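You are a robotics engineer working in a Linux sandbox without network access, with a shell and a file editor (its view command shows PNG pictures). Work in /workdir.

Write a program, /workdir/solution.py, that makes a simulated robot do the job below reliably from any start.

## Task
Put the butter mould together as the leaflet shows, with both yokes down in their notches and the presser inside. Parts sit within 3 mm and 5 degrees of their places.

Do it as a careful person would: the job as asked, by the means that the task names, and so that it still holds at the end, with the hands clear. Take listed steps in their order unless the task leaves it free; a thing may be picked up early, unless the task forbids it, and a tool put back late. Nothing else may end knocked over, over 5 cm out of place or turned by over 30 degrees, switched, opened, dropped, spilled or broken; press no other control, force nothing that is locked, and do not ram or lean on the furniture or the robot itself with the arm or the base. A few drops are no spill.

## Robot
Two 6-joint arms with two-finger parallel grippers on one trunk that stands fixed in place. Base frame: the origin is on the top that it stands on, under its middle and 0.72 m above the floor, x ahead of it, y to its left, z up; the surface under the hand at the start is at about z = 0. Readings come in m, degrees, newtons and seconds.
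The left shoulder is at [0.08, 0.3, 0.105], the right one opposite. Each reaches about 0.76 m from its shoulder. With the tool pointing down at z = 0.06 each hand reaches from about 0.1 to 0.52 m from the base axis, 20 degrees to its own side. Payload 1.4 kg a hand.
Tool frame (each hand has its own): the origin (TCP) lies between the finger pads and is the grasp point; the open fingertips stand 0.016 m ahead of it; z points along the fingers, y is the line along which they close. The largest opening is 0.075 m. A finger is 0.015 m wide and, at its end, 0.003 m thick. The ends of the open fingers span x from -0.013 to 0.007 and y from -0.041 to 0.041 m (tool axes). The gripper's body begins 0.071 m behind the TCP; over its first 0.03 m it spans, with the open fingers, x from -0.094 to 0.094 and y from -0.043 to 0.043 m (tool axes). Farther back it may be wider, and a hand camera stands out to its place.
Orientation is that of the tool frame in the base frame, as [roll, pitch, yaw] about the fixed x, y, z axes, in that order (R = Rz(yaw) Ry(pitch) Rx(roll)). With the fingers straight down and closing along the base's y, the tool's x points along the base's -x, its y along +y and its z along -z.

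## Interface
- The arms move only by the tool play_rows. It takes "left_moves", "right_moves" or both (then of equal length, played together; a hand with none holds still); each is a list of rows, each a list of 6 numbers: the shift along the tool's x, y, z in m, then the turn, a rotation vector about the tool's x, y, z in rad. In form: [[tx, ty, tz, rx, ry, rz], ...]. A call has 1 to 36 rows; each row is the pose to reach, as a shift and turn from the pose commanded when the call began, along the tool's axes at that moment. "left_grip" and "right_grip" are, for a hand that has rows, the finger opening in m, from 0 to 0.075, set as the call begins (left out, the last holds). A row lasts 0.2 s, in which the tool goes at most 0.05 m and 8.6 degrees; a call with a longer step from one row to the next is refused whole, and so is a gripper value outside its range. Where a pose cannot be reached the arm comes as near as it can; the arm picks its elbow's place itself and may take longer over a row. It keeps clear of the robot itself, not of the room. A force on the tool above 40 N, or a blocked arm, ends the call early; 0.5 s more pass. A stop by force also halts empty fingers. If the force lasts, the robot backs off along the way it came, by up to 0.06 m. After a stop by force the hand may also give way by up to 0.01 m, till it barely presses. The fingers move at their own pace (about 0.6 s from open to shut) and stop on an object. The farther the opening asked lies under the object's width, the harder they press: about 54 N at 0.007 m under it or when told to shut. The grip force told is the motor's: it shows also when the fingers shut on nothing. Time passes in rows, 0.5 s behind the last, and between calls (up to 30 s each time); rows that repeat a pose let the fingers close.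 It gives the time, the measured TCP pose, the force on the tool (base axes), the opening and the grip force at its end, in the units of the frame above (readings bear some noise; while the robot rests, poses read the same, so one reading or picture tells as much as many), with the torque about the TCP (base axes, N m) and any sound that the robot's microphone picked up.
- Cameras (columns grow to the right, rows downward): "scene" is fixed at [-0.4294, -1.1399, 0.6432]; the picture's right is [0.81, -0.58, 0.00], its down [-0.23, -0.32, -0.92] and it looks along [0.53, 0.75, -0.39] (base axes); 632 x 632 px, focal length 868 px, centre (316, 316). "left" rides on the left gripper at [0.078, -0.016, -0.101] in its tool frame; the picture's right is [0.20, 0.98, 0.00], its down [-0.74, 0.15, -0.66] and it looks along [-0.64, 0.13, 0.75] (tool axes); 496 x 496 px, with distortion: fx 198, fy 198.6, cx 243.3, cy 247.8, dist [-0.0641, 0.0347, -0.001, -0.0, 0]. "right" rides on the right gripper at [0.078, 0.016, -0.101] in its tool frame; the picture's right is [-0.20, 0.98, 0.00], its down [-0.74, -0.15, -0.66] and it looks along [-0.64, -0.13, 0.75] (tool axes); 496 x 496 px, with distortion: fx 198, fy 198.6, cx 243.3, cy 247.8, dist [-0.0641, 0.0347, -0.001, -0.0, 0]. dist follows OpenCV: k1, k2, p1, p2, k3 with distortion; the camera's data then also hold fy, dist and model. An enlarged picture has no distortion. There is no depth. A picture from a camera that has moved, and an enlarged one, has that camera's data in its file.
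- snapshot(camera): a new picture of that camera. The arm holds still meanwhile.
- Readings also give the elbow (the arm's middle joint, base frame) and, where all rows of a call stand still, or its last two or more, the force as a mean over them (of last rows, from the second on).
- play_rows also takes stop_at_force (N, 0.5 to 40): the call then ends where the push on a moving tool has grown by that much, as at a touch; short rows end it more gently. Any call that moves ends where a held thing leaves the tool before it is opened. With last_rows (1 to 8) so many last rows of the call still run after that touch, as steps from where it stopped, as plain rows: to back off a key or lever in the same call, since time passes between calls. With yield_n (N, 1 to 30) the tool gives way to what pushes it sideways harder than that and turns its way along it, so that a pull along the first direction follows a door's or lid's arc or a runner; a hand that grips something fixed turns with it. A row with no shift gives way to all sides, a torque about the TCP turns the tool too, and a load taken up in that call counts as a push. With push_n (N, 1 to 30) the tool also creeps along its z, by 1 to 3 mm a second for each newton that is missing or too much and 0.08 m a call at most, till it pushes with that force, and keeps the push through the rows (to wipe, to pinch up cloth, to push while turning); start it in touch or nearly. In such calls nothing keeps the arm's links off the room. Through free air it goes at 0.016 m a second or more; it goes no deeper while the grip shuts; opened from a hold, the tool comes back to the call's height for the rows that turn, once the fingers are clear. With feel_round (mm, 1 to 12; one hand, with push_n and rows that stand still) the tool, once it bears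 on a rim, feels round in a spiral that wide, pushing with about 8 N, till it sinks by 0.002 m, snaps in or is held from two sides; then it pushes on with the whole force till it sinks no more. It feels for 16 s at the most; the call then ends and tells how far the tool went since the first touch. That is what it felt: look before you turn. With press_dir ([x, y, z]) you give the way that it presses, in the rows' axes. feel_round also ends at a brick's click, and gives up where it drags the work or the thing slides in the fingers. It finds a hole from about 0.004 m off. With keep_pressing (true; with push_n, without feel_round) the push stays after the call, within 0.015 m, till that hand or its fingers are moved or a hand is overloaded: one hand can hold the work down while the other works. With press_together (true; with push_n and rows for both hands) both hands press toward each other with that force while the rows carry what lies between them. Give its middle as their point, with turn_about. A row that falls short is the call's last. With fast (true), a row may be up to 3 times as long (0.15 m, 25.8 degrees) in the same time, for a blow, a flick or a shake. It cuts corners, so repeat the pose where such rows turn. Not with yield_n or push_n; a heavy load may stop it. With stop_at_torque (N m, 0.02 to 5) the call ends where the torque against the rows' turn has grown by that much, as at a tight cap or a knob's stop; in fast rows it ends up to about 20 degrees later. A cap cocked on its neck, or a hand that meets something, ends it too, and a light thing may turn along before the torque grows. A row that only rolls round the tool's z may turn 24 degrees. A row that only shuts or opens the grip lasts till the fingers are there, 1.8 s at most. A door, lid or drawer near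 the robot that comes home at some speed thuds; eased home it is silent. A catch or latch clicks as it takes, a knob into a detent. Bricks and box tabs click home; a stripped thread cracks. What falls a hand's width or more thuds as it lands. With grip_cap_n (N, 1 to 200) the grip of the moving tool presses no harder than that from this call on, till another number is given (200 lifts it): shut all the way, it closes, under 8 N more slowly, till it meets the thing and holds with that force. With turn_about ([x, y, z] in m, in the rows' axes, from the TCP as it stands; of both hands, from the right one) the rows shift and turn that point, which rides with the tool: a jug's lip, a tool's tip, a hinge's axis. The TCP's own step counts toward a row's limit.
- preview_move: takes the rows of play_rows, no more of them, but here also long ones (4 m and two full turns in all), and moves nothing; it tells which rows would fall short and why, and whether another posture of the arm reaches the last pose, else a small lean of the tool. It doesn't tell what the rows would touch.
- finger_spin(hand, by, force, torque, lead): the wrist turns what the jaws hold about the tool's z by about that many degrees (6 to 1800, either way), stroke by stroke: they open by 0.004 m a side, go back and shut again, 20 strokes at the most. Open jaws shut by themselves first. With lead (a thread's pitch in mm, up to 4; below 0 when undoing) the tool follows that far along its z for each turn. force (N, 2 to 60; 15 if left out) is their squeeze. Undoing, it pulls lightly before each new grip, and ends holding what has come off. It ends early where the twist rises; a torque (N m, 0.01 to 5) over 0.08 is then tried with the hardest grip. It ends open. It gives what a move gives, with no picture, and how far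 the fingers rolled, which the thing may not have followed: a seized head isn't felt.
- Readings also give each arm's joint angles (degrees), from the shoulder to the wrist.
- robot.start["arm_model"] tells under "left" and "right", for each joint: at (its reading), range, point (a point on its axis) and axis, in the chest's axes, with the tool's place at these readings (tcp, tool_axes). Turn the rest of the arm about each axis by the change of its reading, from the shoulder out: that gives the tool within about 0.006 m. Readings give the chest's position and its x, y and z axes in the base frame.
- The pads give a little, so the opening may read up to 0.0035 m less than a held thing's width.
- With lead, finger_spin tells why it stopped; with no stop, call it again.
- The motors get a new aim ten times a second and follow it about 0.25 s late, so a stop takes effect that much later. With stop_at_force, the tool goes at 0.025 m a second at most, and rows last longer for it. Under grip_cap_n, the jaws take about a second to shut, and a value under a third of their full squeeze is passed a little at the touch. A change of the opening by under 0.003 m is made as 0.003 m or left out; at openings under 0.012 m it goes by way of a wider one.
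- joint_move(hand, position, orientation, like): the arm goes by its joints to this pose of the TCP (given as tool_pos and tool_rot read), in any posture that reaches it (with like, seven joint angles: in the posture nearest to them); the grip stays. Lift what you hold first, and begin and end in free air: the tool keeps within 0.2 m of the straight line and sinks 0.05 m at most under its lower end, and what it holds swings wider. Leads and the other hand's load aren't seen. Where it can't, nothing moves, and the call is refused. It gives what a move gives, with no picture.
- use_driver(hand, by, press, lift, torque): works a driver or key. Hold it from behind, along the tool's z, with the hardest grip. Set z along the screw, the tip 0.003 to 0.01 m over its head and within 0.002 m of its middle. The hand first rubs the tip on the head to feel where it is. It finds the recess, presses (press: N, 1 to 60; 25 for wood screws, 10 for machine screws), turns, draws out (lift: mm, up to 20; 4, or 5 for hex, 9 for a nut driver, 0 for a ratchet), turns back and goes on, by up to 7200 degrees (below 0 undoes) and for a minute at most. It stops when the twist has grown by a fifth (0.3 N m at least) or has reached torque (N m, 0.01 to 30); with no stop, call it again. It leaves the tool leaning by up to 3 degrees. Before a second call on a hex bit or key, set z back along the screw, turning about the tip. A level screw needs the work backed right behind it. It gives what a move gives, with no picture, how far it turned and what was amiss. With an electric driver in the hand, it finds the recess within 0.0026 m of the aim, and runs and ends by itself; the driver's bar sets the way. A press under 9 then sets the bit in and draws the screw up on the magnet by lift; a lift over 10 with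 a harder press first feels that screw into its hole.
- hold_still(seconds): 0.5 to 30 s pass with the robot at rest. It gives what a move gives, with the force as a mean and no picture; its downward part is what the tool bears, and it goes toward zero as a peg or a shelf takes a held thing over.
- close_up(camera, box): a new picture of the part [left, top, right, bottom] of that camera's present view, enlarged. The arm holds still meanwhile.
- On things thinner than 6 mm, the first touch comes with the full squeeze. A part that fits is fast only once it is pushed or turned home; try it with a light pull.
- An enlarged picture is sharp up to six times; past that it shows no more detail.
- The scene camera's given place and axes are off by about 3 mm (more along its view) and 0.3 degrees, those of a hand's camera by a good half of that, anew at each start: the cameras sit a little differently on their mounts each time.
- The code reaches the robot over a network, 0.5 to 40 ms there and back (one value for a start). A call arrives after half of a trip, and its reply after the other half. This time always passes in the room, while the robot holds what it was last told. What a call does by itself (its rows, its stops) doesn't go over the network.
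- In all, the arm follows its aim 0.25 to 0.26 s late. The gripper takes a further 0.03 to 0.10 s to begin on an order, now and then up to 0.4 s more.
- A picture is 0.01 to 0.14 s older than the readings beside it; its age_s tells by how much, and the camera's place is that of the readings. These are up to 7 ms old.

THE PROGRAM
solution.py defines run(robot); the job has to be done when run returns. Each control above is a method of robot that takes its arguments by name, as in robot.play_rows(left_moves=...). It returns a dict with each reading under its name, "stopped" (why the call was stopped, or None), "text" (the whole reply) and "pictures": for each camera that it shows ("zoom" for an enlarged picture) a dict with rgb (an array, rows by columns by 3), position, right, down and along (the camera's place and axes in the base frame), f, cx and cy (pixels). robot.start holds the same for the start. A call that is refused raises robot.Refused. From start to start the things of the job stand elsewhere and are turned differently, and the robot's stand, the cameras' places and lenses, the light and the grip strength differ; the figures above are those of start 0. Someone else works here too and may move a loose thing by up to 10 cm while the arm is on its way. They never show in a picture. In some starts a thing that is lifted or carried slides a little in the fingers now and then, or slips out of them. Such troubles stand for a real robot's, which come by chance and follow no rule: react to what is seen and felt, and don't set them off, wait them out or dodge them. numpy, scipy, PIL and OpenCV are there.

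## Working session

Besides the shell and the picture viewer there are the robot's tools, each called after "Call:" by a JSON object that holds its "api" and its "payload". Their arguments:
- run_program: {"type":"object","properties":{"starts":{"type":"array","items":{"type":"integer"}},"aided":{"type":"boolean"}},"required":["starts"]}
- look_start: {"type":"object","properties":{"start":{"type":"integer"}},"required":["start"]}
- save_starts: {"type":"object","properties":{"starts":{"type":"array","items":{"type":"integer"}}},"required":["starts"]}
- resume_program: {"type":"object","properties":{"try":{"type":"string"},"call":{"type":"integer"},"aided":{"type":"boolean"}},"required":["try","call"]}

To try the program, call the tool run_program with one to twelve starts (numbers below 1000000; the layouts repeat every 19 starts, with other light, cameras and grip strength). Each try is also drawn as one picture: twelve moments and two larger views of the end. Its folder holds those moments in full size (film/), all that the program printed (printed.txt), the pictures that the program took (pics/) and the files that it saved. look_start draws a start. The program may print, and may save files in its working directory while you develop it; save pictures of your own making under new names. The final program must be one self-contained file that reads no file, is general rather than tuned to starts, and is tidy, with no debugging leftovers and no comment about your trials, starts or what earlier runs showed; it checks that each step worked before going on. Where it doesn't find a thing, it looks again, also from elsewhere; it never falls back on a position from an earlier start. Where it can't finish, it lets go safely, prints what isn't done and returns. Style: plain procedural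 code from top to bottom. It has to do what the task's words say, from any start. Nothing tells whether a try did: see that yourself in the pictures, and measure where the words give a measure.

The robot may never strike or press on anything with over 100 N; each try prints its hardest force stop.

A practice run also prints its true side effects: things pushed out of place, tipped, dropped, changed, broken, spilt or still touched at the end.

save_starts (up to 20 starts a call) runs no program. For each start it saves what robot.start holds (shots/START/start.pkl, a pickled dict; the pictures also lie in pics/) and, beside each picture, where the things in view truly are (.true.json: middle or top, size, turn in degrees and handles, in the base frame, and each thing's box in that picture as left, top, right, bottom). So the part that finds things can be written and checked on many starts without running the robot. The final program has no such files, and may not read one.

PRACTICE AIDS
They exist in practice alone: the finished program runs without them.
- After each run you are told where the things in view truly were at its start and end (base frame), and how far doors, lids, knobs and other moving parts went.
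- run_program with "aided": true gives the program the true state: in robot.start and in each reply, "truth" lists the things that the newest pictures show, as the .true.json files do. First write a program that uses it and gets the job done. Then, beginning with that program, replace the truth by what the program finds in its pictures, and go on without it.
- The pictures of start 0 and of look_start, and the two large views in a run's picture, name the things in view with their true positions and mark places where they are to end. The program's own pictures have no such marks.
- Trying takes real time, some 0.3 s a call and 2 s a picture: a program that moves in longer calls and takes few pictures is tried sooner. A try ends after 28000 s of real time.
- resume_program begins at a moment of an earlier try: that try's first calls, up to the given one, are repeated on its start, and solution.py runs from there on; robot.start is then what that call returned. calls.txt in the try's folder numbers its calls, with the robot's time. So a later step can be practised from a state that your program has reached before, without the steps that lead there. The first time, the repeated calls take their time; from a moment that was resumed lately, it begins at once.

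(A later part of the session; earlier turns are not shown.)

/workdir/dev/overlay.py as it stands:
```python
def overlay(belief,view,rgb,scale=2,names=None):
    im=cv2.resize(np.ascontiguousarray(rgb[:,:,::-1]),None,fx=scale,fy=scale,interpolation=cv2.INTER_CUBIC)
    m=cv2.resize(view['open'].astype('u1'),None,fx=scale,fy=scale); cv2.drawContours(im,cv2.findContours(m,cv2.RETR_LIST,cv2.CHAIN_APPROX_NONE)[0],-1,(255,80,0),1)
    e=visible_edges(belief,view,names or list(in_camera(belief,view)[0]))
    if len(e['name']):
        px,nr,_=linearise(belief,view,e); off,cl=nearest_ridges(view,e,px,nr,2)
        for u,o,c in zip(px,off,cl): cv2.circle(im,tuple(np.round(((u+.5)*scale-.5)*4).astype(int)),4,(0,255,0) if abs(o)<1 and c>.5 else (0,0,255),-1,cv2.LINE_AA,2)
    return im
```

```bash
cd /workdir && cat dev/lg.sh; cat dev/debug.py; cat dev/x_fitdrops.py; cat dev/fitdropkinds; ls runs/063_start6034 | head -30
```

```text
#!/bin/sh
# lg.sh run : condensed log
grep -v " led \| hover " /workdir/runs/$1/log.txt | sed 's/ F .*//; s/ERR *$//' | awk '/^  look/ && !/ERR|LOST|SHIFT/ {next} {print}' | cut -c1-${2:-140}


# ===== development patch =====
import time as _time, pickle as _pickle, builtins as _b
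np.set_printoptions(precision=1, suppress=True, linewidth=200)
exec(open('/workdir/dev/overlay.py').read())
_n = [0]; _calls = [0]
def log(*a):
    with open('log.txt', 'a') as f: _b.print(*a, file=f)
def print(*a):
    _b.print('[%d]' % _calls[0], *a); log('>>>', '[%d]' % _calls[0], *a)
class _Counted:
    def __init__(s, r): s.r = r; s.start = r.start; s.Refused = r.Refused; s.truth = None; s.places = {}
    def __getattr__(s, k):
        f = getattr(s.r, k)
        def g(**kw):
            _calls[0] += 1; r = f(**kw); s.reply = r
            if r.get('truth'): s.truth = r['truth']
            odd = [l[:160] for l in r['text'].split('\n') if 'short' in l or 'thud' in l or 'sound' in l.lower()]
            if r.get('stopped') or odd: print('  !!', k, r.get('stopped'), odd[:2])
            return r
        return g
_new_state = new_state
def new_state(robot): return _new_state(_Counted(robot))
_update = update
def update(state, view):
    _pickle.dump(({k: v for k, v in state.items() if k in ('belief', 'rng', 'surveyed', 'arms', 'lost', 'trusted')}, view['camera'], _calls[0], state['robot'].truth), open('u%03d.pkl' % (_n[0] + 1), 'wb'))
    return _update(state, view)
_KIND = (('base', 'base'), ('side', 'side'), (' end', 'end'), ('yoke', 'yoke'), ('press', 'presser'))
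def truth_errors(state):
    b = state['belief']; P = standing(b); out = []; E = []
    for a in state['arms'].values():
        if a['load']: P[a['load']] = held_pose(state, a)
    for t in state['robot'].truth or []:
        k = [k for key, k in _KIND if key in t['name']]
        if not k: continue
        c = [(moved(T, shape_of(n)['bounds'].mean(1)[None])[0] - t['centre'], n) for n, T in P.items() if kind_of(n) == k[0]]
        if c:
            e, n = min(c, key=lambda x: norm(x[0])); E.append((n, e, np.array(t['centre']), t['tilt']))
    E = [x for x in E if x[0] not in state['lost']]
    if not E: return ''
    near = [e for n, e, c, _ in E if n == 'base' and norm(e) < .012] or [np.median([e for n, e, c, _ in E], 0)]
    for n, e, c, tilt in E:
        d = e - near[0] * [1, 1, 0]
        if b['on'][n] in HANDS: d = d @ P[n][:3, :3]
        if norm(d) > (.0025 if b['on'][n] else .009): out.append('%s%s' % (n.replace(' ', ''), (d * 1e3).round().astype(int)))
        bt = np.degrees(np.arccos(P[n][2, 2].clip(-1, 1)))
        if abs(tilt - bt) > 2 or tilt > 1 and b['on'][n] == 'base': out.append('%s-tilt%d/%d' % (n.replace(' ', ''), tilt, round(bt)))
    return ' ERR ' + ' '.join(out) if out else ''
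_look = look
def look(state, camera, *a):
    t = _time.time(); view = _look(state, camera, *a); _n[0] += 1
    rgb = (view['colours'] - 12).clip(0, 255).astype('u1')
    cv2.imwrite('v%03d.jpg' % _n[0], overlay(state['belief'], view, rgb, 1.6 if rgb.shape[0] < 560 else 1.25))
    log('  look', _n[0], 'c%d' % _calls[0], camera, ' '.join('%s:%d/%.2f' % (k.replace(' ', ''), *v) for k, v in view['seen'].items() if v[0] > 15 and (v[1] < .6 or k == 'base' or state['belief']['on'].get(k) in HANDS)),
        'LOST %s' % sorted(state['lost']) if state['lost'] else '', truth_errors(state) if state['surveyed'] else '')
    return view
def dump(state, name):
    _pickle.dump({k: v for k, v in state.items() if k != 'robot'}, open(name + '.pkl', 'wb'))
def undump(robot, path):
    state = _pickle.load(open(path, 'rb')); state['robot'] = _Counted(robot)
    state.setdefault('lost', set()); state.setdefault('dropped', {}); state.setdefault('hint', {}); state.setdefault('near', {}); state.setdefault('tried', []); state.setdefault('setbacks', 0)
    for a in state['arms'].values(): a.setdefault('tried', [])
    return state
_seat = [None]
def rep(state, arm, tag):
    if not _seat[0] or not arm['load']: return
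    seat, same, (sx, sy) = _seat[0]; p = at(*np.multiply(WAYS[kind_of(arm['load'])][0], (sx, sy, 1)))
    e = twist_of(inv(state['belief']['pose']['base'] @ seat @ p) @ held_pose(state, arm) @ same @ p) * (sx, sy, 1, sy, sx, sx * sy)
    log('     ', tag, e[:3] * 1e3, np.degrees(e[3:]), 'F', state['robot'].reply.get(arm['hand'] + '_wrist_force', ''))
_fit = fit
def fit(state, arm, seat, same, mirror):
    dump(state, 'fit%03d' % _calls[0]); log(' fit', arm['load'], 'call', _calls[0], arm['hand'], mirror, 'hold', inv(state['belief']['pose'][arm['load']])[:3, 3] * 1e3)
    _seat[0] = (seat, same, mirror); b0 = state['belief']['pose']['base']
    try: _fit(state, arm, seat, same, mirror)
    finally:
        rep(state, arm, 'end')
        e = twist_of(inv(b0) @ state['belief']['pose']['base']); log('  base moved', e[:2] * 1e3, '%.1f' % np.degrees(e[5]), 'q', np.degrees(arm['q']).round())
        _seat[0] = None
_lead_along = lead_along
STEPWISE = False
def lead_along(state, arm, poses, forces):
    k = kind_of(arm['load'])
    if len(poses) == sum(s[7] for s in WAYS[k][2]) and np.ptp(poses[:, 2, 3]) > .005:
        rep(state, arm, 'hover')
        if STEPWISE:
            held = state["belief"]["pose"][arm["load"]]; i = 0
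            path = motor_joints(state["belief"], arm, poses @ inv(held))
            aims = leading(arm, path + np.array([force * pressing(arm, q, held) for q, force in zip(path, forces)]))
            for st in WAYS[k][2][1:]:
                play(state, arm, aims[i:i + st[7]]); i += st[7]; rep(state, arm, st[:7])
            return
    _lead_along(state, arm, poses, forces); rep(state, arm, 'led')
def _timed(f):
    def g(*a, **k):
        t = _time.time(); r = f(*a, **k)
        if _time.time() - t > 3: log('  (%s %.1fs)' % (f.__name__, _time.time() - t))
        return r
    return g
choose_grasp = _timed(choose_grasp); route = _timed(route); best_spot = _timed(best_spot); search_upright = _timed(search_upright)
_settle = settle
def settle(state, arm, tool, point, tol):
    r = _settle(state, arm, tool, point, tol)
    e = twist_of(inv(true_tool(state["belief"], arm, arm["q"]) @ point) @ tool @ point)
    if r > 1.5: log('  settle', e[:3] * 1e3, np.degrees(e[3:]))
    return r
_go_on = go_on
def go_on(state):
    dump(state, 'st%03d' % _calls[0])
    try: return _go_on(state)
    except Setback: raise
    except Exception:
        import traceback; print('BUG', traceback.format_exc()); raise
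_pick = pick
def pick(state, arm, name, hold):
    log('TAKE', name, arm['hand'], 'call', _calls[0], hold[:3, 3] * 1e3, hold[:3, 2]); return _pick(state, arm, name, hold)
_stand_down = stand_down
def stand_down(state, arm, *a):
    log('STAND', arm['load'], 'call', _calls[0]); return _stand_down(state, arm, *a)
_leans = leans
def leans(state, seat):
    r = _leans(state, seat)
    if _seat[0]: log('      leans %.1f %.1f' % r)
    return r
_update2 = update
def update(state, view):
    before = dict(state['belief']['pose']); _update2(state, view)
    for n, p in before.items():
        d = twist_of(inv(p) @ state['belief']['pose'][n]) * [1e3, 1e3, 1e3, 57, 57, 57]
        if state['surveyed'] and (norm(d[:3]) > (2.8 if state['belief']['on'][n] else 7) or abs(d[4:]).max() > 3): log('   SHIFTED', n, 'held' if state['belief']['on'][n] in HANDS else '', d)
_search = search_tumbled
def search_tumbled(state, view, name, *a):
    t = _time.time(); r = _search(state, view, name, *a)
    if r:
        p = state['belief']['pose'][name]; log('   FOUND', name, (p @ shape_of(name)['middle'])[:3, 3] * 1e3, 'up', p[2, :3] * 10, '%.1fs' % (_time.time() - t))
    else: log('   sought', name, 'near', state['near'][name] * 1e3, '%.1fs' % (_time.time() - t))
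    return r
_nudge = nudge
def nudge(state, name):
    log('NUDGE', name, 'call', _calls[0]); return _nudge(state, name)
_som = seek_on_mould
_mt = matched_through
def matched_through(sights, name, pose, spreads, rng):
    r = _mt(sights, name, pose, spreads, rng)
    if r[2] > .5 or len(spreads) == 1: log('      hyp%s w%.3f vis%.2f sh%.2f' % ((' SEAT' if len(spreads) == 1 else '',) + r[:3]), (r[3] @ shape_of(name)['middle'])[:3, 3] * 1e3, r[3][2, :3] * 10)
    return r
def seek_on_mould(state, name, dropped):
    _som(state, name, dropped); b = state['belief']
    log('MOULD', name, 'seated' if b['on'].get(name) == 'base' else 'none' if name not in b['pose'] else 'caught %s %s' % ((b['pose'][name] @ shape_of(name)['middle'])[:3, 3] * 1e3, b['pose'][name][2, :3] * 10))


# ===== forced drops over the mould (practice only) =====
_seed = int(abs(_time.time() * 1e6)) % 1000003
_drng = np.random.default_rng(_seed)
_chance = eval(open('/workdir/dev/fitdropkinds').read())
_todrop = {k: int(_drng.random() < p) for k, p in _chance.items()}
_skip = {k: int(_drng.integers(0, 1 if k == 'presser' else 2)) for k in _chance}
_lead3 = lead_along
def lead_along(state, arm, poses, forces):
    k = kind_of(arm['load'])
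    if _todrop.get(k) and len(poses) == sum(s[7] for s in WAYS[k][2]) and np.ptp(poses[:, 2, 3]) > .005:
        if _skip[k]: _skip[k] -= 1
        else:
            _todrop[k] = 0; n = int(max(_drng.integers(-len(poses) // 4, len(poses) + 1), 0)); name = arm['load']
            if n: _lead3(state, arm, poses[:n], forces[:n])
            p = held_pose(state, arm); log('DROP', name, 'row', n, 'of', len(poses), 'at', p[:3, 3] * 1e3, 'call', _calls[0])
            arm['load'] = None; relax(state, arm)
            set_fingers(state, arm, arm['thickness'] + .008)
            rise(state, arm, {'side': 45, 'end': 45, 'yoke': 18, 'presser': 40}[k])
            arm['load'] = name; state['belief']['pose'][name] = inv(true_tool(state['belief'], arm, arm['q'])) @ p
            try: set_fingers(state, arm, 0)
            finally: dump(state, 'drop%03d' % _calls[0])
            raise Setback('forced drop was caught again')
    _lead3(state, arm, poses, forces)
_seek3 = seek
def seek(state, name):
    try: _seek3(state, name)
    except Setback as e:
        if 'not found' in str(e): state['setbacks'] += 6
        raise
_search3 = search_tumbled
def search_tumbled(state, view, name, *a):
    dump(state, 'se%03d' % (_n[0] + 1))
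    r = _search3(state, view, name, *a)
    for t in state['robot'].truth or []:
        if kind_of(name)[:5] in t['name'].split()[-1] and norm(np.array(t['centre'])[:2] - state['belief']['pose'].get('base', np.eye(4))[:2, 3]) < .16 and not state.get('told') == (name, _n[0] // 8):
            log('      truth', t['name'], np.array(t['centre']) * 1e3, 'tilt', t['tilt'], 'yaw', t['yaw'])
    state['told'] = (name, _n[0] // 8)
    return r
{'side':.4,'end':.5,'yoke':.6,'presser':.5}
calls.txt
drop158.pkl
film
film.png
fit029.pkl
fit085.pkl
fit115.pkl
fit147.pkl
log.txt
pics
printed.txt
se052.pkl
se053.pkl
se054.pkl
se055.pkl
se057.pkl
se060.pkl
se061.pkl
se064.pkl
se067.pkl
se070.pkl
se073.pkl
se076.pkl
se079.pkl
se081.pkl
se083.pkl
se086.pkl
se089.pkl
solution.py
st002.pkl
```

```bash
cd /workdir && cut -c1-220 runs/063_start6034/log.txt | tail -150
```

```text
  look 22 c69 left base:143/0.64  
  look 23 c70 scene base:124/0.94 side2:49/0.53  
TAKE side 1 right call 72 [ 0.  0. 52.] [-0.1  0.  -1. ]
  look 24 c76 right   
  look 25 c79 right   
  look 26 c83 right side1:165/0.89  
 fit side 1 call 85 right (1, 1) hold [-2.   1.7 53. ]
  look 27 c88 right base:127/0.99 side1:154/0.98  
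  look 28 c90 right base:130/1.00 side1:148/0.85  
  look 29 c91 scene base:300/0.76 side1:77/0.81  
      hover [-5.  -3.6 20.1] [-6.2  2.4  0.2] F [3.9, 1.2, -1.2]
      led [ 2.8  0.7 -0.7] [ 0.   1.4 -0.1] F [-2.3, -1.6, -1.0]
      led [ 2.   1.3 -3.2] [ 0.2  0.6 -0.1] F [-6.9, -0.8, 5.3]
  look 30 c97 right base:131/0.98 side1:115/0.93  
  look 31 c98 scene base:308/0.79 side1:17/0.59  
      end [-0.4  1.3 -1.1] [0.2 0.4 0.2] F 
  base moved [-1.9 -2.2] -0.7 q [18. 27. 84. 59.  3. 21.]
  look 32 c102 right base:193/0.94  
  look 33 c103 scene base:329/0.80  
TAKE end 2 right call 103 [ 0.  0. 54.] [ 0.3  0.  -1. ]
  look 34 c105 right base:207/0.97  
  look 35 c108 right base:176/0.99  
  look 36 c113 right base:191/0.99 end2:56/0.91  
 fit end 2 call 115 right (-1, 1) hold [ 1.  -1.7 54.7]
  look 37 c117 right base:334/0.80 end2:56/0.59  
  look 38 c118 scene base:258/0.70 side1:94/0.57 side2:106/0.45 end2:43/0.84  
      hover [-5.   4.7 88.4] [-0.3 -0.  44.9] F [0.6, 0.8, 1.2]
      led [ 1.2 -1.4 53.6] [ 0.1 -0.4  0.2] F [3.8, 1.5, 2.2]
  look 39 c121 right base:253/0.94 end2:41/0.73  
  look 40 c122 scene base:183/0.84  
      leans -0.4 1.1
      led [ 0.9  0.2 31.9] [ 0.3 -0.5  0.3] F [-1.0, 0.0, 1.3]
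  look 41 c124 right base:237/0.96 end2:31/0.55  
  look 42 c125 scene base:161/0.86 side1:42/0.55 side2:52/0.39  
      leans -0.4 0.8
      led [ 0.7 -0.1 10.7] [ 0.1 -0.2  0.2] F [0.2, 0.3, 0.7]
      led [ 0.8 -0.3  1.6] [-0.2 -0.1  0.1] F [0.7, 0.6, 1.3]
      led [ 0.9  0.  -1.6] [ 0.2 -0.3  0.1] F [-3.8, -0.8, 4.7]
  look 43 c130 right base:168/0.96  
  look 44 c131 scene base:140/0.84 side2:28/0.50  
      end [-0.2 -0.8 -0.9] [ 0.2 -0.1  0.1] F 
  base moved [-0.  -0.7] -0.1 q [ 29.  15.  99.  55. -14. -56.]
  look 45 c135 right base:246/0.92  
  look 46 c136 scene base:154/0.73  
TAKE end 1 right call 136 [ 7.  0. 54.] [ 0.4  0.  -0.9]
  look 47 c138 right base:245/0.91  
  look 48 c141 right base:203/0.98  
  look 49 c145 right base:221/0.91 end1:59/0.95  
 fit end 1 call 147 right (-1, 1) hold [ 7.  -1.6 53.1]
  look 50 c149 right base:136/0.82 end1:59/0.76 end2:20/0.20  
  look 51 c150 scene base:258/0.69 end1:46/0.72  
      led [-5.2  2.8 55.5] [-1.1  0.8 45.1] F [5.6, 1.0, 1.7]
DROP end 1 row 6 of 36 at [ 460.8 -137.4   67.8] call 154
  base moved [-0.4  0. ] -0.0 q [ 21.  28.  59.  68.  -8. -19.]
>>> [158] Setback: end 1 has left the fingers
   sought end 1 near [ 460.4 -137.6   67.6] 4.8s
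      truth mould end [ 465. -141.   60.] tilt 0 yaw -52.0
      truth mould end [ 371. -131.   50.] tilt 0 yaw -5.0
  look 52 c160 right base:243/0.79 LOST ['end 1']  ERR end2[-94  11 -11]
   sought end 1 near [ 460.4 -137.6   67.6] 3.3s
  look 53 c162 scene base:327/0.69 end2:43/0.44 LOST ['end 1']  ERR end2[-94  11 -11]
   sought end 1 near [ 460.4 -137.6   67.6] 6.8s
  look 54 c164 right base:255/0.68 end2:47/0.60 LOST ['end 1']  ERR end2[-94  11 -11]
   FOUND end 1 [ 457.7 -141.2   58.5] up [ 0.1 -0.  10. ] 2.9s
  look 55 c166 right base:134/0.42 end2:46/0.52  
      hyp w-0.007 vis0.45 sh0.51 [36.1 -4.9 60.4] [ 0.1 -0.8 10. ]
      hyp w0.016 vis0.43 sh0.58 [32.8  5.5 58.8] [0.7 1.6 9.8]
      hyp SEAT w0.022 vis0.24 sh0.52 [60.1 -0.2 49.5] [-0. -0. 10.]
MOULD end 1 caught [ 456.  -132.6   58.6] [0.7 1.6 9.8]
TAKE end 1 right call 166 [ 0.  0. 54.] [ 0.3  0.  -1. ]
  look 56 c168 right base:160/0.69 end2:29/0.24 end1:72/0.58   ERR end1-tilt0/11
   sought end 1 near [ 456.3 -132.6   60. ] 3.4s
      truth mould end [ 465. -141.   60.] tilt 0 yaw -52.0
      truth mould end [ 371. -131.   50.] tilt 0 yaw -5.0
  look 57 c171 right base:139/0.72 end2:57/0.44 end1:54/0.46 LOST ['end 1'] 
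>>> [171] Setback: end 1 is not between the fingers
  look 58 c175 right base:243/0.82   ERR end1-tilt0/11
TAKE end 1 right call 175 [ 0.  0. 54.] [ 0.3  0.  -1. ]
  look 59 c177 right base:163/0.71   ERR end1-tilt0/11
   sought end 1 near [ 456.9 -132.5   59.3] 2.5s
  look 60 c180 right base:138/0.76 end2:58/0.43 end1:53/0.42 LOST ['end 1'] 
>>> [180] Setback: end 1 is not between the fingers
   sought end 1 near [ 456.9 -132.5   59.3] 3.6s
  look 61 c184 right base:217/0.76 end2:47/0.47 end1:83/0.48 LOST ['end 1'] 
  look 62 c186 scene base:299/0.74 end2:39/0.38   ERR end1-tilt0/11
TAKE end 1 right call 186 [ 0.  0. 54.] [ 0.3  0.  -1. ]
  look 63 c188 right base:151/0.74 end2:31/0.35   ERR end1-tilt0/11
   sought end 1 near [ 457.2 -132.2   59.1] 3.2s
  look 64 c192 right base:137/0.78 end2:56/0.46 end1:54/0.37 LOST ['end 1'] 
>>> [192] Setback: end 1 is not between the fingers
  look 65 c196 right base:106/0.74 end2:46/0.48 end1:65/0.44   ERR end1-tilt0/11
TAKE end 1 right call 196 [ 0.  0. 54.] [ 0.3  0.  -1. ]
  look 66 c198 right base:155/0.71 end2:32/0.53   ERR end1-tilt0/11
   sought end 1 near [ 456.9 -132.    59.2] 3.9s
      truth mould end [ 465. -141.   60.] tilt 0 yaw -52.0
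      truth mould end [ 371. -131.   50.] tilt 0 yaw -5.0
  look 67 c201 right base:139/0.75 end2:59/0.32 end1:49/0.43 LOST ['end 1'] 
>>> [201] Setback: end 1 is not between the fingers
  look 68 c205 right base:231/0.79 end2:47/0.47 end1:80/0.50   ERR end1-tilt0/11
TAKE end 1 right call 205 [ 0.  0. 54.] [ 0.4  0.  -0.9]
  look 69 c207 right base:137/0.81 end2:32/0.50 end1:66/0.56   ERR end1-tilt0/11
   sought end 1 near [ 457.  -132.2   59.3] 3.2s
  look 70 c210 right base:103/0.91 end2:56/0.50 end1:41/0.39 LOST ['end 1'] 
>>> [210] Setback: end 1 is not between the fingers
  look 71 c214 right base:248/0.80   ERR end1-tilt0/9
TAKE end 1 right call 214 [ 7.  0. 54.] [ 0.4  0.  -0.9]
  look 72 c216 right base:131/0.79 end1:71/0.52   ERR end1-tilt0/9
   sought end 1 near [ 454.8 -137.5   59.6] 2.6s
      truth mould end [ 465. -141.   60.] tilt 0 yaw -52.0
      truth mould end [ 371. -131.   50.] tilt 0 yaw -5.0
  look 73 c220 right base:104/0.92 end2:55/0.49 end1:50/0.22 LOST ['end 1'] 
>>> [220] Setback: end 1 is not between the fingers
  look 74 c224 right base:104/0.74 end2:46/0.28 end1:73/0.52   ERR end1-tilt0/9
TAKE end 1 right call 224 [ 7.  0. 54.] [ 0.4  0.  -0.9]
  look 75 c226 right base:128/0.77 end2:24/0.58 end1:70/0.53   ERR end1-tilt0/9
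   sought end 1 near [ 454.4 -137.3   59.6] 2.5s
  look 76 c229 right base:103/0.93 end2:57/0.47 end1:50/0.34 LOST ['end 1'] 
>>> [229] Setback: end 1 is not between the fingers
  look 77 c233 right base:249/0.80   ERR end1-tilt0/9
TAKE end 1 right call 233 [ 7.  0. 54.] [ 0.4  0.  -0.9]
  look 78 c235 right base:130/0.87 end1:69/0.57   ERR end1-tilt0/9
   sought end 1 near [ 454.5 -137.3   59.5] 2.0s
  look 79 c237 right base:104/0.90 end2:57/0.44 end1:52/0.29 LOST ['end 1'] 
>>> [237] Setback: end 1 is not between the fingers
  look 80 c241 right base:256/0.76 end2:39/0.36 end1:73/0.53   ERR end1-tilt0/9
TAKE end 1 right call 241 [ 7.  0. 54.] [ 0.4  0.  -0.9]
   sought end 1 near [ 454.4 -137.3   59.5] 1.9s
      truth mould end [ 465. -141.   60.] tilt 0 yaw -52.0
      truth mould end [ 371. -131.   50.] tilt 0 yaw -5.0
  look 81 c243 right base:126/0.74 end1:70/0.47 LOST ['end 1'] 
  look 82 c244 scene base:192/0.55 end2:46/0.33 end1:73/0.52   ERR end1-tilt0/9
   sought end 1 near [ 454.9 -136.4   59.3] 1.7s
  look 83 c247 right base:103/0.94 end2:52/0.46 end1:52/0.33 LOST ['end 1'] 
>>> [247] Setback: end 1 is not between the fingers
   SHIFTED end 1  [-2.6 -9.1  1.3 -6.9  0.2  1.2]
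  look 84 c251 right base:116/0.75 end2:46/0.28   ERR end1-tilt0/5
TAKE end 1 right call 251 [ 7.  0. 54.] [ 0.5  0.  -0.8]
  look 85 c253 right base:109/0.74 end1:73/0.53   ERR end1-tilt0/5
   sought end 1 near [ 455.4 -141.3   59.6] 4.5s
  look 86 c257 right base:95/0.80 end1:45/0.24 LOST ['end 1'] 
>>> [257] Setback: end 1 is not between the fingers
  look 87 c261 right base:242/0.83 end1:72/0.57   ERR end1-tilt0/5
TAKE end 1 right call 261 [ 7.  0. 54.] [ 0.1  0.  -1. ]
  look 88 c263 right base:183/0.65   ERR end1-tilt0/5
   sought end 1 near [ 456.2 -139.8   59.7] 3.1s
      truth mould end [ 465. -141.   60.] tilt 0 yaw -52.0
      truth mould end [ 371. -131.   50.] tilt 0 yaw -5.0
  look 89 c266 right base:148/0.79 side2:96/0.27 end2:54/0.44 end1:64/0.42 LOST ['end 1']  ERR side2-tilt3/0
>>> [266] Setback: end 1 is not between the fingers
>>> [269] Not done: end 1, yoke 1, yoke 2, presser
```

```bash
cd /workdir && grep -n "^def " src/b_vision.py src/c_motion.py src/d_plan.py src/a_geom.py | cut -c1-140
```

```text
src/b_vision.py:13:def spread(x, y, z, about_x, about_y, about_z, frame=np.eye(4)):
src/b_vision.py:21:def lying_spread(pose, shift, yaw):
src/b_vision.py:28:def held_spread(name, pose, shift):
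src/b_vision.py:34:def seated_spread(name):
src/b_vision.py:42:def new_belief(arms):
src/b_vision.py:55:def widen(belief, key, cov):
src/b_vision.py:59:def fade(belief, key, kept, cov):
src/b_vision.py:66:def put(belief, name, pose, cov, on=None):
src/b_vision.py:72:def corrected(belief, change):
src/b_vision.py:81:def standing(belief):
src/b_vision.py:87:def true_tool(belief, arm, q):
src/b_vision.py:91:def motor_joints(belief, arm, tool):
src/b_vision.py:98:def camera_pose(picture):
src/b_vision.py:105:def as_tones(logs):
src/b_vision.py:109:def make_view(belief, camera, picture, arms):
src/b_vision.py:139:def from_world(belief, view):
src/b_vision.py:147:def project(view, points):
src/b_vision.py:151:def pixel_rays(view, pixels):
src/b_vision.py:155:def paint(mask, view, points):
src/b_vision.py:160:def lookup(layer, pixels):
src/b_vision.py:167:def in_camera(belief, view):
src/b_vision.py:177:def cast(poses, up, rays):
src/b_vision.py:204:def edge_points(pose, shape):
src/b_vision.py:211:def visible_edges(belief, view, names):
src/b_vision.py:241:def edge_geometry(view, pose, shape, index):
src/b_vision.py:251:def linearise(belief, view, edges):
src/b_vision.py:274:def profiles(view, edges, pixels, normals, reach):
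src/b_vision.py:290:def ridges(gradient):
src/b_vision.py:294:def rough_change(belief, view, edges, rows, unknowns, rng):
src/b_vision.py:325:def nearest_ridges(view, edges, pixels, normals, reach):
src/b_vision.py:336:def share_found(found, axes):
src/b_vision.py:342:def match(prior, view, names, rng, guess=0):
src/b_vision.py:385:def group_of(belief, name):
src/b_vision.py:390:def tally(seen, names):
src/b_vision.py:396:def loosened(belief, names):
src/b_vision.py:405:def slips(name, pose):
src/b_vision.py:415:def best_slip(belief, view, name, seen, rng, guess):
src/b_vision.py:429:def best_match(state, view, names):
src/b_vision.py:449:def update(state, view):
src/b_vision.py:492:def outline_pairs(group, rest, face, margin):
src/b_vision.py:510:def explained(belief, view, but=()):
src/b_vision.py:520:def likely_poses(belief, view, group, rest):
src/b_vision.py:551:def tone_share(belief, view, name, box):
src/b_vision.py:562:def fringe_share(belief, view, names):
src/b_vision.py:569:def search_upright(state, view, name):
src/b_vision.py:590:def forget(belief, name):
src/b_vision.py:596:def relief_cells(points):
src/b_vision.py:600:def relief(belief):
src/b_vision.py:611:def rested(shape, poses, heights):
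src/b_vision.py:619:def misfit(tones, expected):
src/b_vision.py:626:def add_backdrop(belief, view):
src/b_vision.py:649:def cover(shape, poses, view, count=400):
src/b_vision.py:662:def tumbled_poses(shape, view, heights, near, rng):
src/b_vision.py:690:def surfaced(belief, name):
src/b_vision.py:699:def matched_at(belief, view, name, pose, rng):
src/b_vision.py:718:def worth_of(shown, share, covered):
src/b_vision.py:723:def search_tumbled(state, view, name):
src/b_vision.py:748:def matched_through(sights, name, pose, spreads, rng):
src/c_motion.py:11:def tool_reading(reply, hand):
src/c_motion.py:15:def take_readings(arm, reply):
src/c_motion.py:20:def new_arm(start, hand):
src/c_motion.py:30:def anchor(state, arm):
src/c_motion.py:39:def stepped(arm, path, pace):
src/c_motion.py:50:def is_holding(arm):
src/c_motion.py:55:def held_pose(state, arm):
src/c_motion.py:60:def play(state, arm, aims, opening=None):
src/c_motion.py:88:def leading(arm, path):
src/c_motion.py:94:def glide(state, arm, path, pace, opening=None):
src/c_motion.py:105:def settle(state, arm, tool, point, tolerance):
src/c_motion.py:130:def set_fingers(state, arm, opening):
src/c_motion.py:134:def relax(state, arm):
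src/c_motion.py:139:def pressing(arm, q, point):
src/c_motion.py:144:def frame_around(state, camera, spot):
src/c_motion.py:157:def look(state, camera, spot=None):
src/d_plan.py:11:def note_bench(state, view):
src/d_plan.py:27:def obstacles(state, arm, but):
src/d_plan.py:39:def distances(state, boxes, points):
src/d_plan.py:53:def clearance(state, arm, q, opening, load=None, but=()):
src/d_plan.py:64:def load_points(state, arm):
src/d_plan.py:71:def lifted(arm, q):
src/d_plan.py:81:def lowest(state, arm, q):
src/d_plan.py:87:def route(state, arm, goal, opening):
src/d_plan.py:144:def jaws(kind, hold):
src/d_plan.py:148:def grasps(kind):
src/d_plan.py:173:def slant_costs(stance, holds, limit=75):
src/d_plan.py:181:def reach_cost(state, arm, tools):
src/d_plan.py:189:def path_cost(state, arm, tools, openings, but=()):
src/d_plan.py:198:def approach(kind, poses):
src/d_plan.py:206:def descent(name, pose, holds):
src/d_plan.py:214:def taking_cost(state, arm, name, pose, holds):
src/d_plan.py:255:def way_of(kind, mirror, every_row=False):
src/d_plan.py:266:def seated(state, kind):
src/d_plan.py:270:def free_seats(state, kind):
src/d_plan.py:276:def fitting_costs(state, arm, name, holds, limit):
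src/d_plan.py:289:def resting_spots(state, arm, name, stance):
src/d_plan.py:298:def spot_for(state, name, spots, down, up):
src/d_plan.py:321:def best_spot(state, arm, name, holds, costs, onward):
src/d_plan.py:343:def onward_costs(state, name):
src/d_plan.py:352:def choose_grasp(state, names):
src/d_plan.py:382:def choose_push(state, name):
src/a_geom.py:31:def at(x=0, y=0, z=0):
src/a_geom.py:37:def spin(axis, angle):
src/a_geom.py:48:def turn(x=0, y=0, z=0):
src/a_geom.py:52:def pose_of(twist):
src/a_geom.py:60:def levelled(pose, z):
src/a_geom.py:65:def twist_of(pose):
src/a_geom.py:69:def moved(pose, points):
src/a_geom.py:73:def corners(box):
src/a_geom.py:77:def lattice(box, step):
src/a_geom.py:90:def arm_frames(arm, q):
src/a_geom.py:98:def tool_at(arm, q):
src/a_geom.py:102:def joints_for(arm, tool):
src/a_geom.py:121:def jacobian(arm, q, point=np.eye(4)):
src/a_geom.py:132:def span(middle, width):
src/a_geom.py:136:def block(length, width, height):
src/a_geom.py:140:def within(boxes, points):
src/a_geom.py:144:def face_samples(boxes, bounds):
src/a_geom.py:153:def make_shape(tone, solid, cut=(), rounds=()):
src/a_geom.py:250:def kind_of(name):
src/a_geom.py:254:def shape_of(name):
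src/a_geom.py:258:def bottom_of(name, pose):
src/a_geom.py:263:def laid(kind, rotation, point=(0, 0, 0)):
src/a_geom.py:276:def squared(name, pose):
src/a_geom.py:282:def look_alikes(name, pose):
src/a_geom.py:308:def fingers(opening):
src/a_geom.py:312:def arm_balls(arm, q, opening):
```

```bash
cd /workdir && dev/lg.sh 063_start6030 170 | tail -90
```

```text
  look 81 c236 right base:160/0.71 end2:46/0.24 LOST ['yoke 2']  ERR yoke1[144 -55 -14] yoke1-tilt26/0
      hyp w0.025 vis0.44 sh0.57 [-69.   10.7  80.8] [2.2 1.9 9.6]
      hyp w-0.011 vis0.46 sh0.51 [-69.6   9.5  83.6] [1.3 2.1 9.7]
      hyp SEAT w-0.265 vis0.46 sh0.21 [-78.2   0.1  76. ] [-0. -0. 10.]
MOULD yoke 2 caught [ 189.4 -188.5   81.3] [2.2 1.9 9.6]
TAKE yoke 2 left call 236 [ 0.   0.  42.8] [ 0.6  0.  -0.8]
   sought yoke 2 near [ 186.3 -191.    82.1] 5.8s
  look 82 c239 left base:168/0.86 yoke2:118/0.40 LOST ['yoke 2'] 
   sought yoke 2 near [ 186.3 -191.    82.1] 3.6s
  look 83 c240 scene base:110/0.50 LOST ['yoke 2'] 
>>> [240] Setback: yoke 2 is not seen where it should be
  look 84 c244 right base:161/0.79   ERR yoke2[ 5 -4 -8] yoke2-tilt26/18
TAKE yoke 2 left call 244 [ 0.   0.  42.8] [ 0.6  0.  -0.8]
   sought yoke 2 near [ 189.3 -187.7   81.8] 4.9s
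  look 85 c247 left base:170/0.84 yoke2:119/0.35 LOST ['yoke 2'] 
   sought yoke 2 near [ 189.3 -187.7   81.8] 3.5s
  look 86 c248 scene base:106/0.53 LOST ['yoke 2'] 
>>> [248] Setback: yoke 2 is not seen where it should be
  look 87 c252 right base:158/0.70   ERR yoke2[ 5 -4 -8] yoke2-tilt26/18
TAKE yoke 2 left call 252 [ 0.   0.  42.8] [ 0.6  0.  -0.8]
   sought yoke 2 near [ 188.8 -187.4   82.3] 4.7s
  look 88 c255 left base:152/0.84 yoke2:120/0.32 LOST ['yoke 2'] 
   sought yoke 2 near [ 188.8 -187.4   82.3] 6.7s
      truth mould yoke [ 184. -183.   90.] tilt 26 yaw 174.0
      truth mould yoke [ 327. -239.   76.] tilt 0 yaw 164.0
  look 89 c256 scene base:106/0.64 LOST ['yoke 2'] 
>>> [256] Setback: yoke 2 is not seen where it should be
  look 90 c260 right base:158/0.76 end2:16/0.56   ERR yoke2[ 4 -3 -7] yoke2-tilt26/18
TAKE yoke 2 left call 260 [ 0.   0.  42.8] [ 0.6  0.  -0.8]
   sought yoke 2 near [ 188.6 -187.2   82.8] 7.0s
  look 91 c263 left base:136/0.84 yoke2:119/0.31 LOST ['yoke 2'] 
   sought yoke 2 near [ 188.6 -187.2   82.8] 6.1s
  look 92 c264 scene base:105/0.64 LOST ['yoke 2'] 
>>> [264] Setback: yoke 2 is not seen where it should be
  look 93 c268 right base:158/0.74 end2:16/0.56   ERR yoke2-tilt26/19
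TAKE yoke 2 left call 268 [ 0.   0.  42.8] [ 0.6  0.  -0.8]
   sought yoke 2 near [ 188.4 -187.    83.2] 3.0s
  look 94 c271 left base:132/0.83 yoke2:117/0.33 LOST ['yoke 2'] 
   sought yoke 2 near [ 188.4 -187.    83.2] 3.6s
  look 95 c272 scene base:98/0.56 LOST ['yoke 2'] 
>>> [272] Setback: yoke 2 is not seen where it should be
  look 96 c276 right base:159/0.68   ERR yoke2-tilt26/19
TAKE yoke 2 left call 276 [ 0.   0.  44.5] [ 0.3  0.  -1. ]
   sought yoke 2 near [ 188.1 -186.6   83.7] 3.7s
      truth mould yoke [ 184. -183.   90.] tilt 26 yaw 174.0
      truth mould yoke [ 327. -239.   76.] tilt 0 yaw 164.0
  look 97 c279 left base:226/0.88 end2:16/0.50 yoke2:122/0.30 LOST ['yoke 2'] 
   sought yoke 2 near [ 188.1 -186.6   83.7] 3.5s
  look 98 c280 scene base:107/0.79 LOST ['yoke 2'] 
>>> [280] Setback: yoke 2 is not seen where it should be
  look 99 c283 right base:158/0.70 end2:16/0.56   ERR yoke2-tilt26/19
TAKE yoke 2 left call 283 [ 0.   0.  44.2] [ 0.4  0.  -0.9]
   sought yoke 2 near [ 187.9 -186.4   84.4] 2.4s
  look 100 c286 left base:216/0.89 end2:16/0.50 yoke2:121/0.44 LOST ['yoke 2'] 
   sought yoke 2 near [ 187.9 -186.4   84.4] 4.3s
  look 101 c287 scene base:103/0.71 LOST ['yoke 2'] 
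>>> [287] Setback: yoke 2 is not seen where it should be
  look 102 c290 right base:157/0.69   ERR yoke2-tilt26/19
TAKE yoke 2 left call 290 [ 0.   0.  43.7] [ 0.5  0.  -0.8]
   sought yoke 2 near [ 187.7 -186.3   85. ] 2.7s
  look 103 c293 left base:184/0.90 yoke2:117/0.35 LOST ['yoke 2'] 
   sought yoke 2 near [ 187.7 -186.3   85. ] 3.1s
  look 104 c294 scene base:105/0.68 LOST ['yoke 2'] 
>>> [294] Setback: yoke 2 is not seen where it should be
  look 105 c298 right base:155/0.76   ERR yoke2-tilt26/19
TAKE yoke 2 left call 298 [ 0.   0.  42.8] [ 0.6  0.  -0.8]
   sought yoke 2 near [ 187.5 -186.1   85.4] 3.2s
      truth mould yoke [ 184. -183.   90.] tilt 26 yaw 174.0
      truth mould yoke [ 327. -239.   76.] tilt 0 yaw 164.0
  look 106 c301 left base:119/0.82 yoke2:121/0.40 LOST ['yoke 2'] 
   sought yoke 2 near [ 187.5 -186.1   85.4] 3.5s
  look 107 c302 scene base:99/0.74 LOST ['yoke 2'] 
>>> [302] Setback: yoke 2 is not seen where it should be
  look 108 c306 right base:149/0.75   ERR yoke2-tilt26/20
TAKE yoke 2 left call 306 [ 0.   0.  44.5] [ 0.3  0.  -1. ]
   sought yoke 2 near [ 187.4 -185.7   85.9] 2.5s
  look 109 c309 left base:220/0.87 end2:17/0.47 yoke2:126/0.30 LOST ['yoke 2'] 
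   sought yoke 2 near [ 187.4 -185.7   85.9] 3.3s
  look 110 c310 scene base:104/0.81 LOST ['yoke 2'] 
>>> [310] Setback: yoke 2 is not seen where it should be
  look 111 c313 right base:150/0.71   ERR yoke2-tilt26/20
TAKE yoke 2 left call 313 [ 0.   0.  44.2] [ 0.4  0.  -0.9]
   sought yoke 2 near [ 187.2 -185.5   86.3] 2.3s
  look 112 c316 left base:210/0.94 end2:16/0.50 yoke2:125/0.42 LOST ['yoke 2'] 
   sought yoke 2 near [ 187.2 -185.5   86.3] 3.4s
      truth mould yoke [ 184. -183.   90.] tilt 26 yaw 174.0
      truth mould yoke [ 327. -239.   76.] tilt 0 yaw 164.0
  look 113 c317 scene base:101/0.74 LOST ['yoke 2'] 
>>> [317] Setback: yoke 2 is not seen where it should be
>>> [318] Not done: yoke 2, presser
```

```bash
cd /workdir && sed -n 380,492p src/b_vision.py; sed -n 686,764p src/b_vision.py
```

```text
    found = (np.abs(offset) < np.where(edges["own"], 1.7, 1)) & (clear > 0.5)
    each = {name: edges["name"] == name for name in names}
    return belief, {name: (rows.sum(), share_found(found[rows], edges["axis"][rows])) for name, rows in each.items()}


def group_of(belief, name):
    """The things that go together under this name, with their poses in its frame."""
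    return {name: np.eye(4), **{other: pose for other, pose in belief["pose"].items() if belief["on"][other] == name}}


def tally(seen, names):
    """How many edge samples of these things are in view, and the share of them found."""
    count = sum(seen[name][0] for name in names)
    return count, sum(seen[name][0] * seen[name][1] for name in names) / max(count, 1)


def loosened(belief, names):
    """The belief with room for these things to have been pushed."""
    belief = copy.deepcopy(belief)
    for name in names:
        lean = 4 if kind_of(name) in ("side", "end") else 0
        widen(belief, name, lying_spread(belief["pose"][name], 10, 6) + spread(0, 0, 0, lean, 0, 0))
    return belief


def slips(name, pose):
    """The poses of a part that has slid down in the fingers or turned about their pads, with spread and handicap."""
    for depth in (0, 9, 18, 27):
        slid = pose @ at(z=-depth)
        yield slid, held_spread(name, slid, 5), 0.03 + 0.002 * depth
    for angle in range(-32, 33, 8):
        turned = at(z=10) @ turn(y=angle) @ at(z=-10) @ pose
        yield turned, spread(0.7, 0, 0.7, 0, 4, 0, inv(turned) @ at(z=10)), 0.002 * abs(angle)


def best_slip(belief, view, name, seen, rng, guess):
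    """The belief with the slip of a part in the fingers that suits a view clearly better than none, if there is one."""
    best, best_worth = None, max(seen[1] + 0.18, 0.55)
    for pose, cov, handicap in slips(name, belief["pose"][name]):
        trial = copy.deepcopy(belief)
        trial["pose"][name] = pose
        widen(trial, name, cov)
        count, share = match(trial, view, [name], rng, guess)[1][name]
        worth = share * min(count / seen[0], 1) ** 0.5 - handicap
        if count >= 25 and worth > best_worth:
            best, best_worth = trial, worth
    return best


def best_match(state, view, names):
    """The best of several matches. The camera of an arm whose errors are not yet known gets more of them."""
    prior, camera, rng = state["belief"], view["camera"], state["rng"]
    slot = SLOT[camera, "offset"]
    attempts, enough = (3, 0.7) if camera in state["trusted"] else (12, 0.85)
    best, best_share, guess = None, -1, 0
    for attempt in range(attempts):
        belief, seen = match(prior, view, names, rng, guess)
        count, share = tally(seen, set(names) - {"leaflet"})
        if share > best_share:
            best, best_share = (belief, seen), share
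        if best_share > enough or count == 0:
            break
        if attempt % 2:
            guess = 0.7 * rng.multivariate_normal(np.zeros(6), prior["cov"][np.ix_(slot, slot)])
        else:
            guess = best[0]["offset"][camera] - prior["offset"][camera]
    return best


def update(state, view):
    """Take a view into the belief, and note in it which things it confirms and which it contradicts."""
    prior, camera = state["belief"], view["camera"]
    names = [name for name in prior["pose"] if name != "leaflet" or not state["surveyed"]]

    def share(seen, name):
        return tally(seen, group_of(prior, name))[1]

    def below(limit, count):
        return [name for name in names if tally(seen, group_of(prior, name))[0] >= count and share(seen, name) < limit]

    belief, seen = best_match(state, view, names)
    count, overall = tally(seen, set(names) - {"leaflet"})
    if count > 200 and overall > 0.8:
        state["trusted"].add(camera)
    if camera not in state["trusted"]:
        view.update(seen=seen, confirms=set(), denies=set())
        return
    guess = belief["offset"][camera] - prior["offset"][camera]
    for name in below(0.7, 35):
        slipped = prior["on"][name] in HANDS and best_slip(prior, view, name, seen[name], state["rng"], guess)
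        if slipped:
            prior = slipped
            belief, seen = match(prior, view, names, state["rng"], guess)
    doubtful = [name for name in below(0.7, 35) if name not in FIXED and prior["on"][name] is None]
    if doubtful:
        again = match(loosened(prior, doubtful), view, names, state["rng"], guess)[1]
        pushed = [name for name in doubtful
                  if again[name][0] >= 25 and share(again, name) > max(share(seen, name) + 0.15, 0.7)]
        if pushed:
            prior = loosened(prior, pushed)
            belief, seen = match(prior, view, names, state["rng"], guess)
    astray = {member for name in below(0.5, 20) for member in group_of(prior, name)}
    if astray:
        belief, again = match(prior, view, [name for name in names if name not in astray], state["rng"], guess)
        seen.update(again)
    state["belief"] = belief
    view.update(seen=seen, confirms={name for name in names if name not in astray and seen[name][0] >= 25},
                denies={name for name in astray if seen[name][0] >= 40})


# ------------------------------------------------------------------ search

def outline_pairs(group, rest, face, margin):
        poses = poses[best]
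    return list(poses[score[best] > 0.25][:5])


def surfaced(belief, name):
    """The belief with a part that it puts into the bench brought up, along the line on which it is least sure."""
    pose = belief["pose"][name]
    sunk = max(-bottom_of(name, pose), 0)
    slope = np.r_[pose[2, :3], np.cross(shape_of(name)["middle"][:3, 3], pose[2, :3])]
    gain = belief["cov"][:, SLOT[name]] @ slope
    return corrected(belief, gain * sunk / (gain[SLOT[name]] @ slope))


def matched_at(belief, view, name, pose, rng):
    """The belief with a part matched to a view from about this pose, the edges in view and the share of them found."""
    middle = shape_of(name)["middle"]
    for _ in range(2):
        trial = copy.deepcopy(belief)
        put(trial, name, pose, spread(7, 7, 7, 7, 7, 7, middle))
        trial, seen = match(trial, view, [name], rng)
        trial = surfaced(trial, name)
        pose = trial["pose"][name]
    resting = squared(name, pose)
    if norm(twist_of(inv(resting @ middle) @ pose @ middle) / ([8 * MM] * 3 + [9 * DEG] * 3)) < 1:
        square = copy.deepcopy(belief)
        put(square, name, resting, lying_spread(resting, 8, 4))
        square, again = match(square, view, [name], rng)
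        if again[name][1] > seen[name][1] - 0.06:
            return square, *again[name]
    return trial, *seen[name]


def worth_of(shown, share, covered):
    """How well a pose is borne out: by the share of the edges in view, the share of these found, and its cover."""
    return shown * (share - 0.65) + 0.2 * covered


def search_tumbled(state, view, name):
    """Seek a part, however it lies, and take it into the belief if it is there.

    Where something only resembles it, that is noted as the place to look at next.
    """
    shape, rng = shape_of(name), state["rng"]
    belief = copy.deepcopy(state["belief"])
    forget(belief, name)
    add_backdrop(belief, view)
    poses = tumbled_poses(shape, view, relief(belief), state["near"][name], rng)
    best, best_worth = None, 0.17
    for pose in poses + [alike for pose in poses for alike in look_alikes(name, pose)]:
        trial, count, share = matched_at(belief, view, name, pose, rng)
        shown, covered = count / len(shape["points"]), cover(shape, trial["pose"][name][None], view)[0]
        worth = worth_of(shown, share, covered)
        if share > 0.8 and shown > 0.25 and covered > 0.3 and worth > best_worth:
            best, best_worth = trial, worth
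    if best is None:
        if poses:
            state["hint"][name] = (poses[0] @ shape["middle"])[:3, 3]
        return False
    state["belief"] = best
    return True


def matched_through(sights, name, pose, spreads, rng):
    """Match a part to several views in turn, each with its belief, from about this pose in the base's frame.

    The views are gone through once for each spread. Gives worth, shares of the edges in view and found, and pose.
    """
    shape = shape_of(name)
    for cov in spreads:
        results = []
        for belief, view in sights:
            trial = copy.deepcopy(belief)
            put(trial, name, pose, cov, "base")
            trial, seen = match(trial, view, [name], rng)
            pose, cov = trial["pose"][name], trial["cov"][np.ix_(SLOT[name], SLOT[name])]
            results.append((*seen[name], cover(shape, standing(trial)[name][None], view)[0]))
    counts, shares, covered = np.transpose(results)
    shown, share = counts.mean() / len(shape["points"]), counts @ shares / max(counts.sum(), 1)
    return worth_of(shown, share, covered.mean()), shown, share, pose
```

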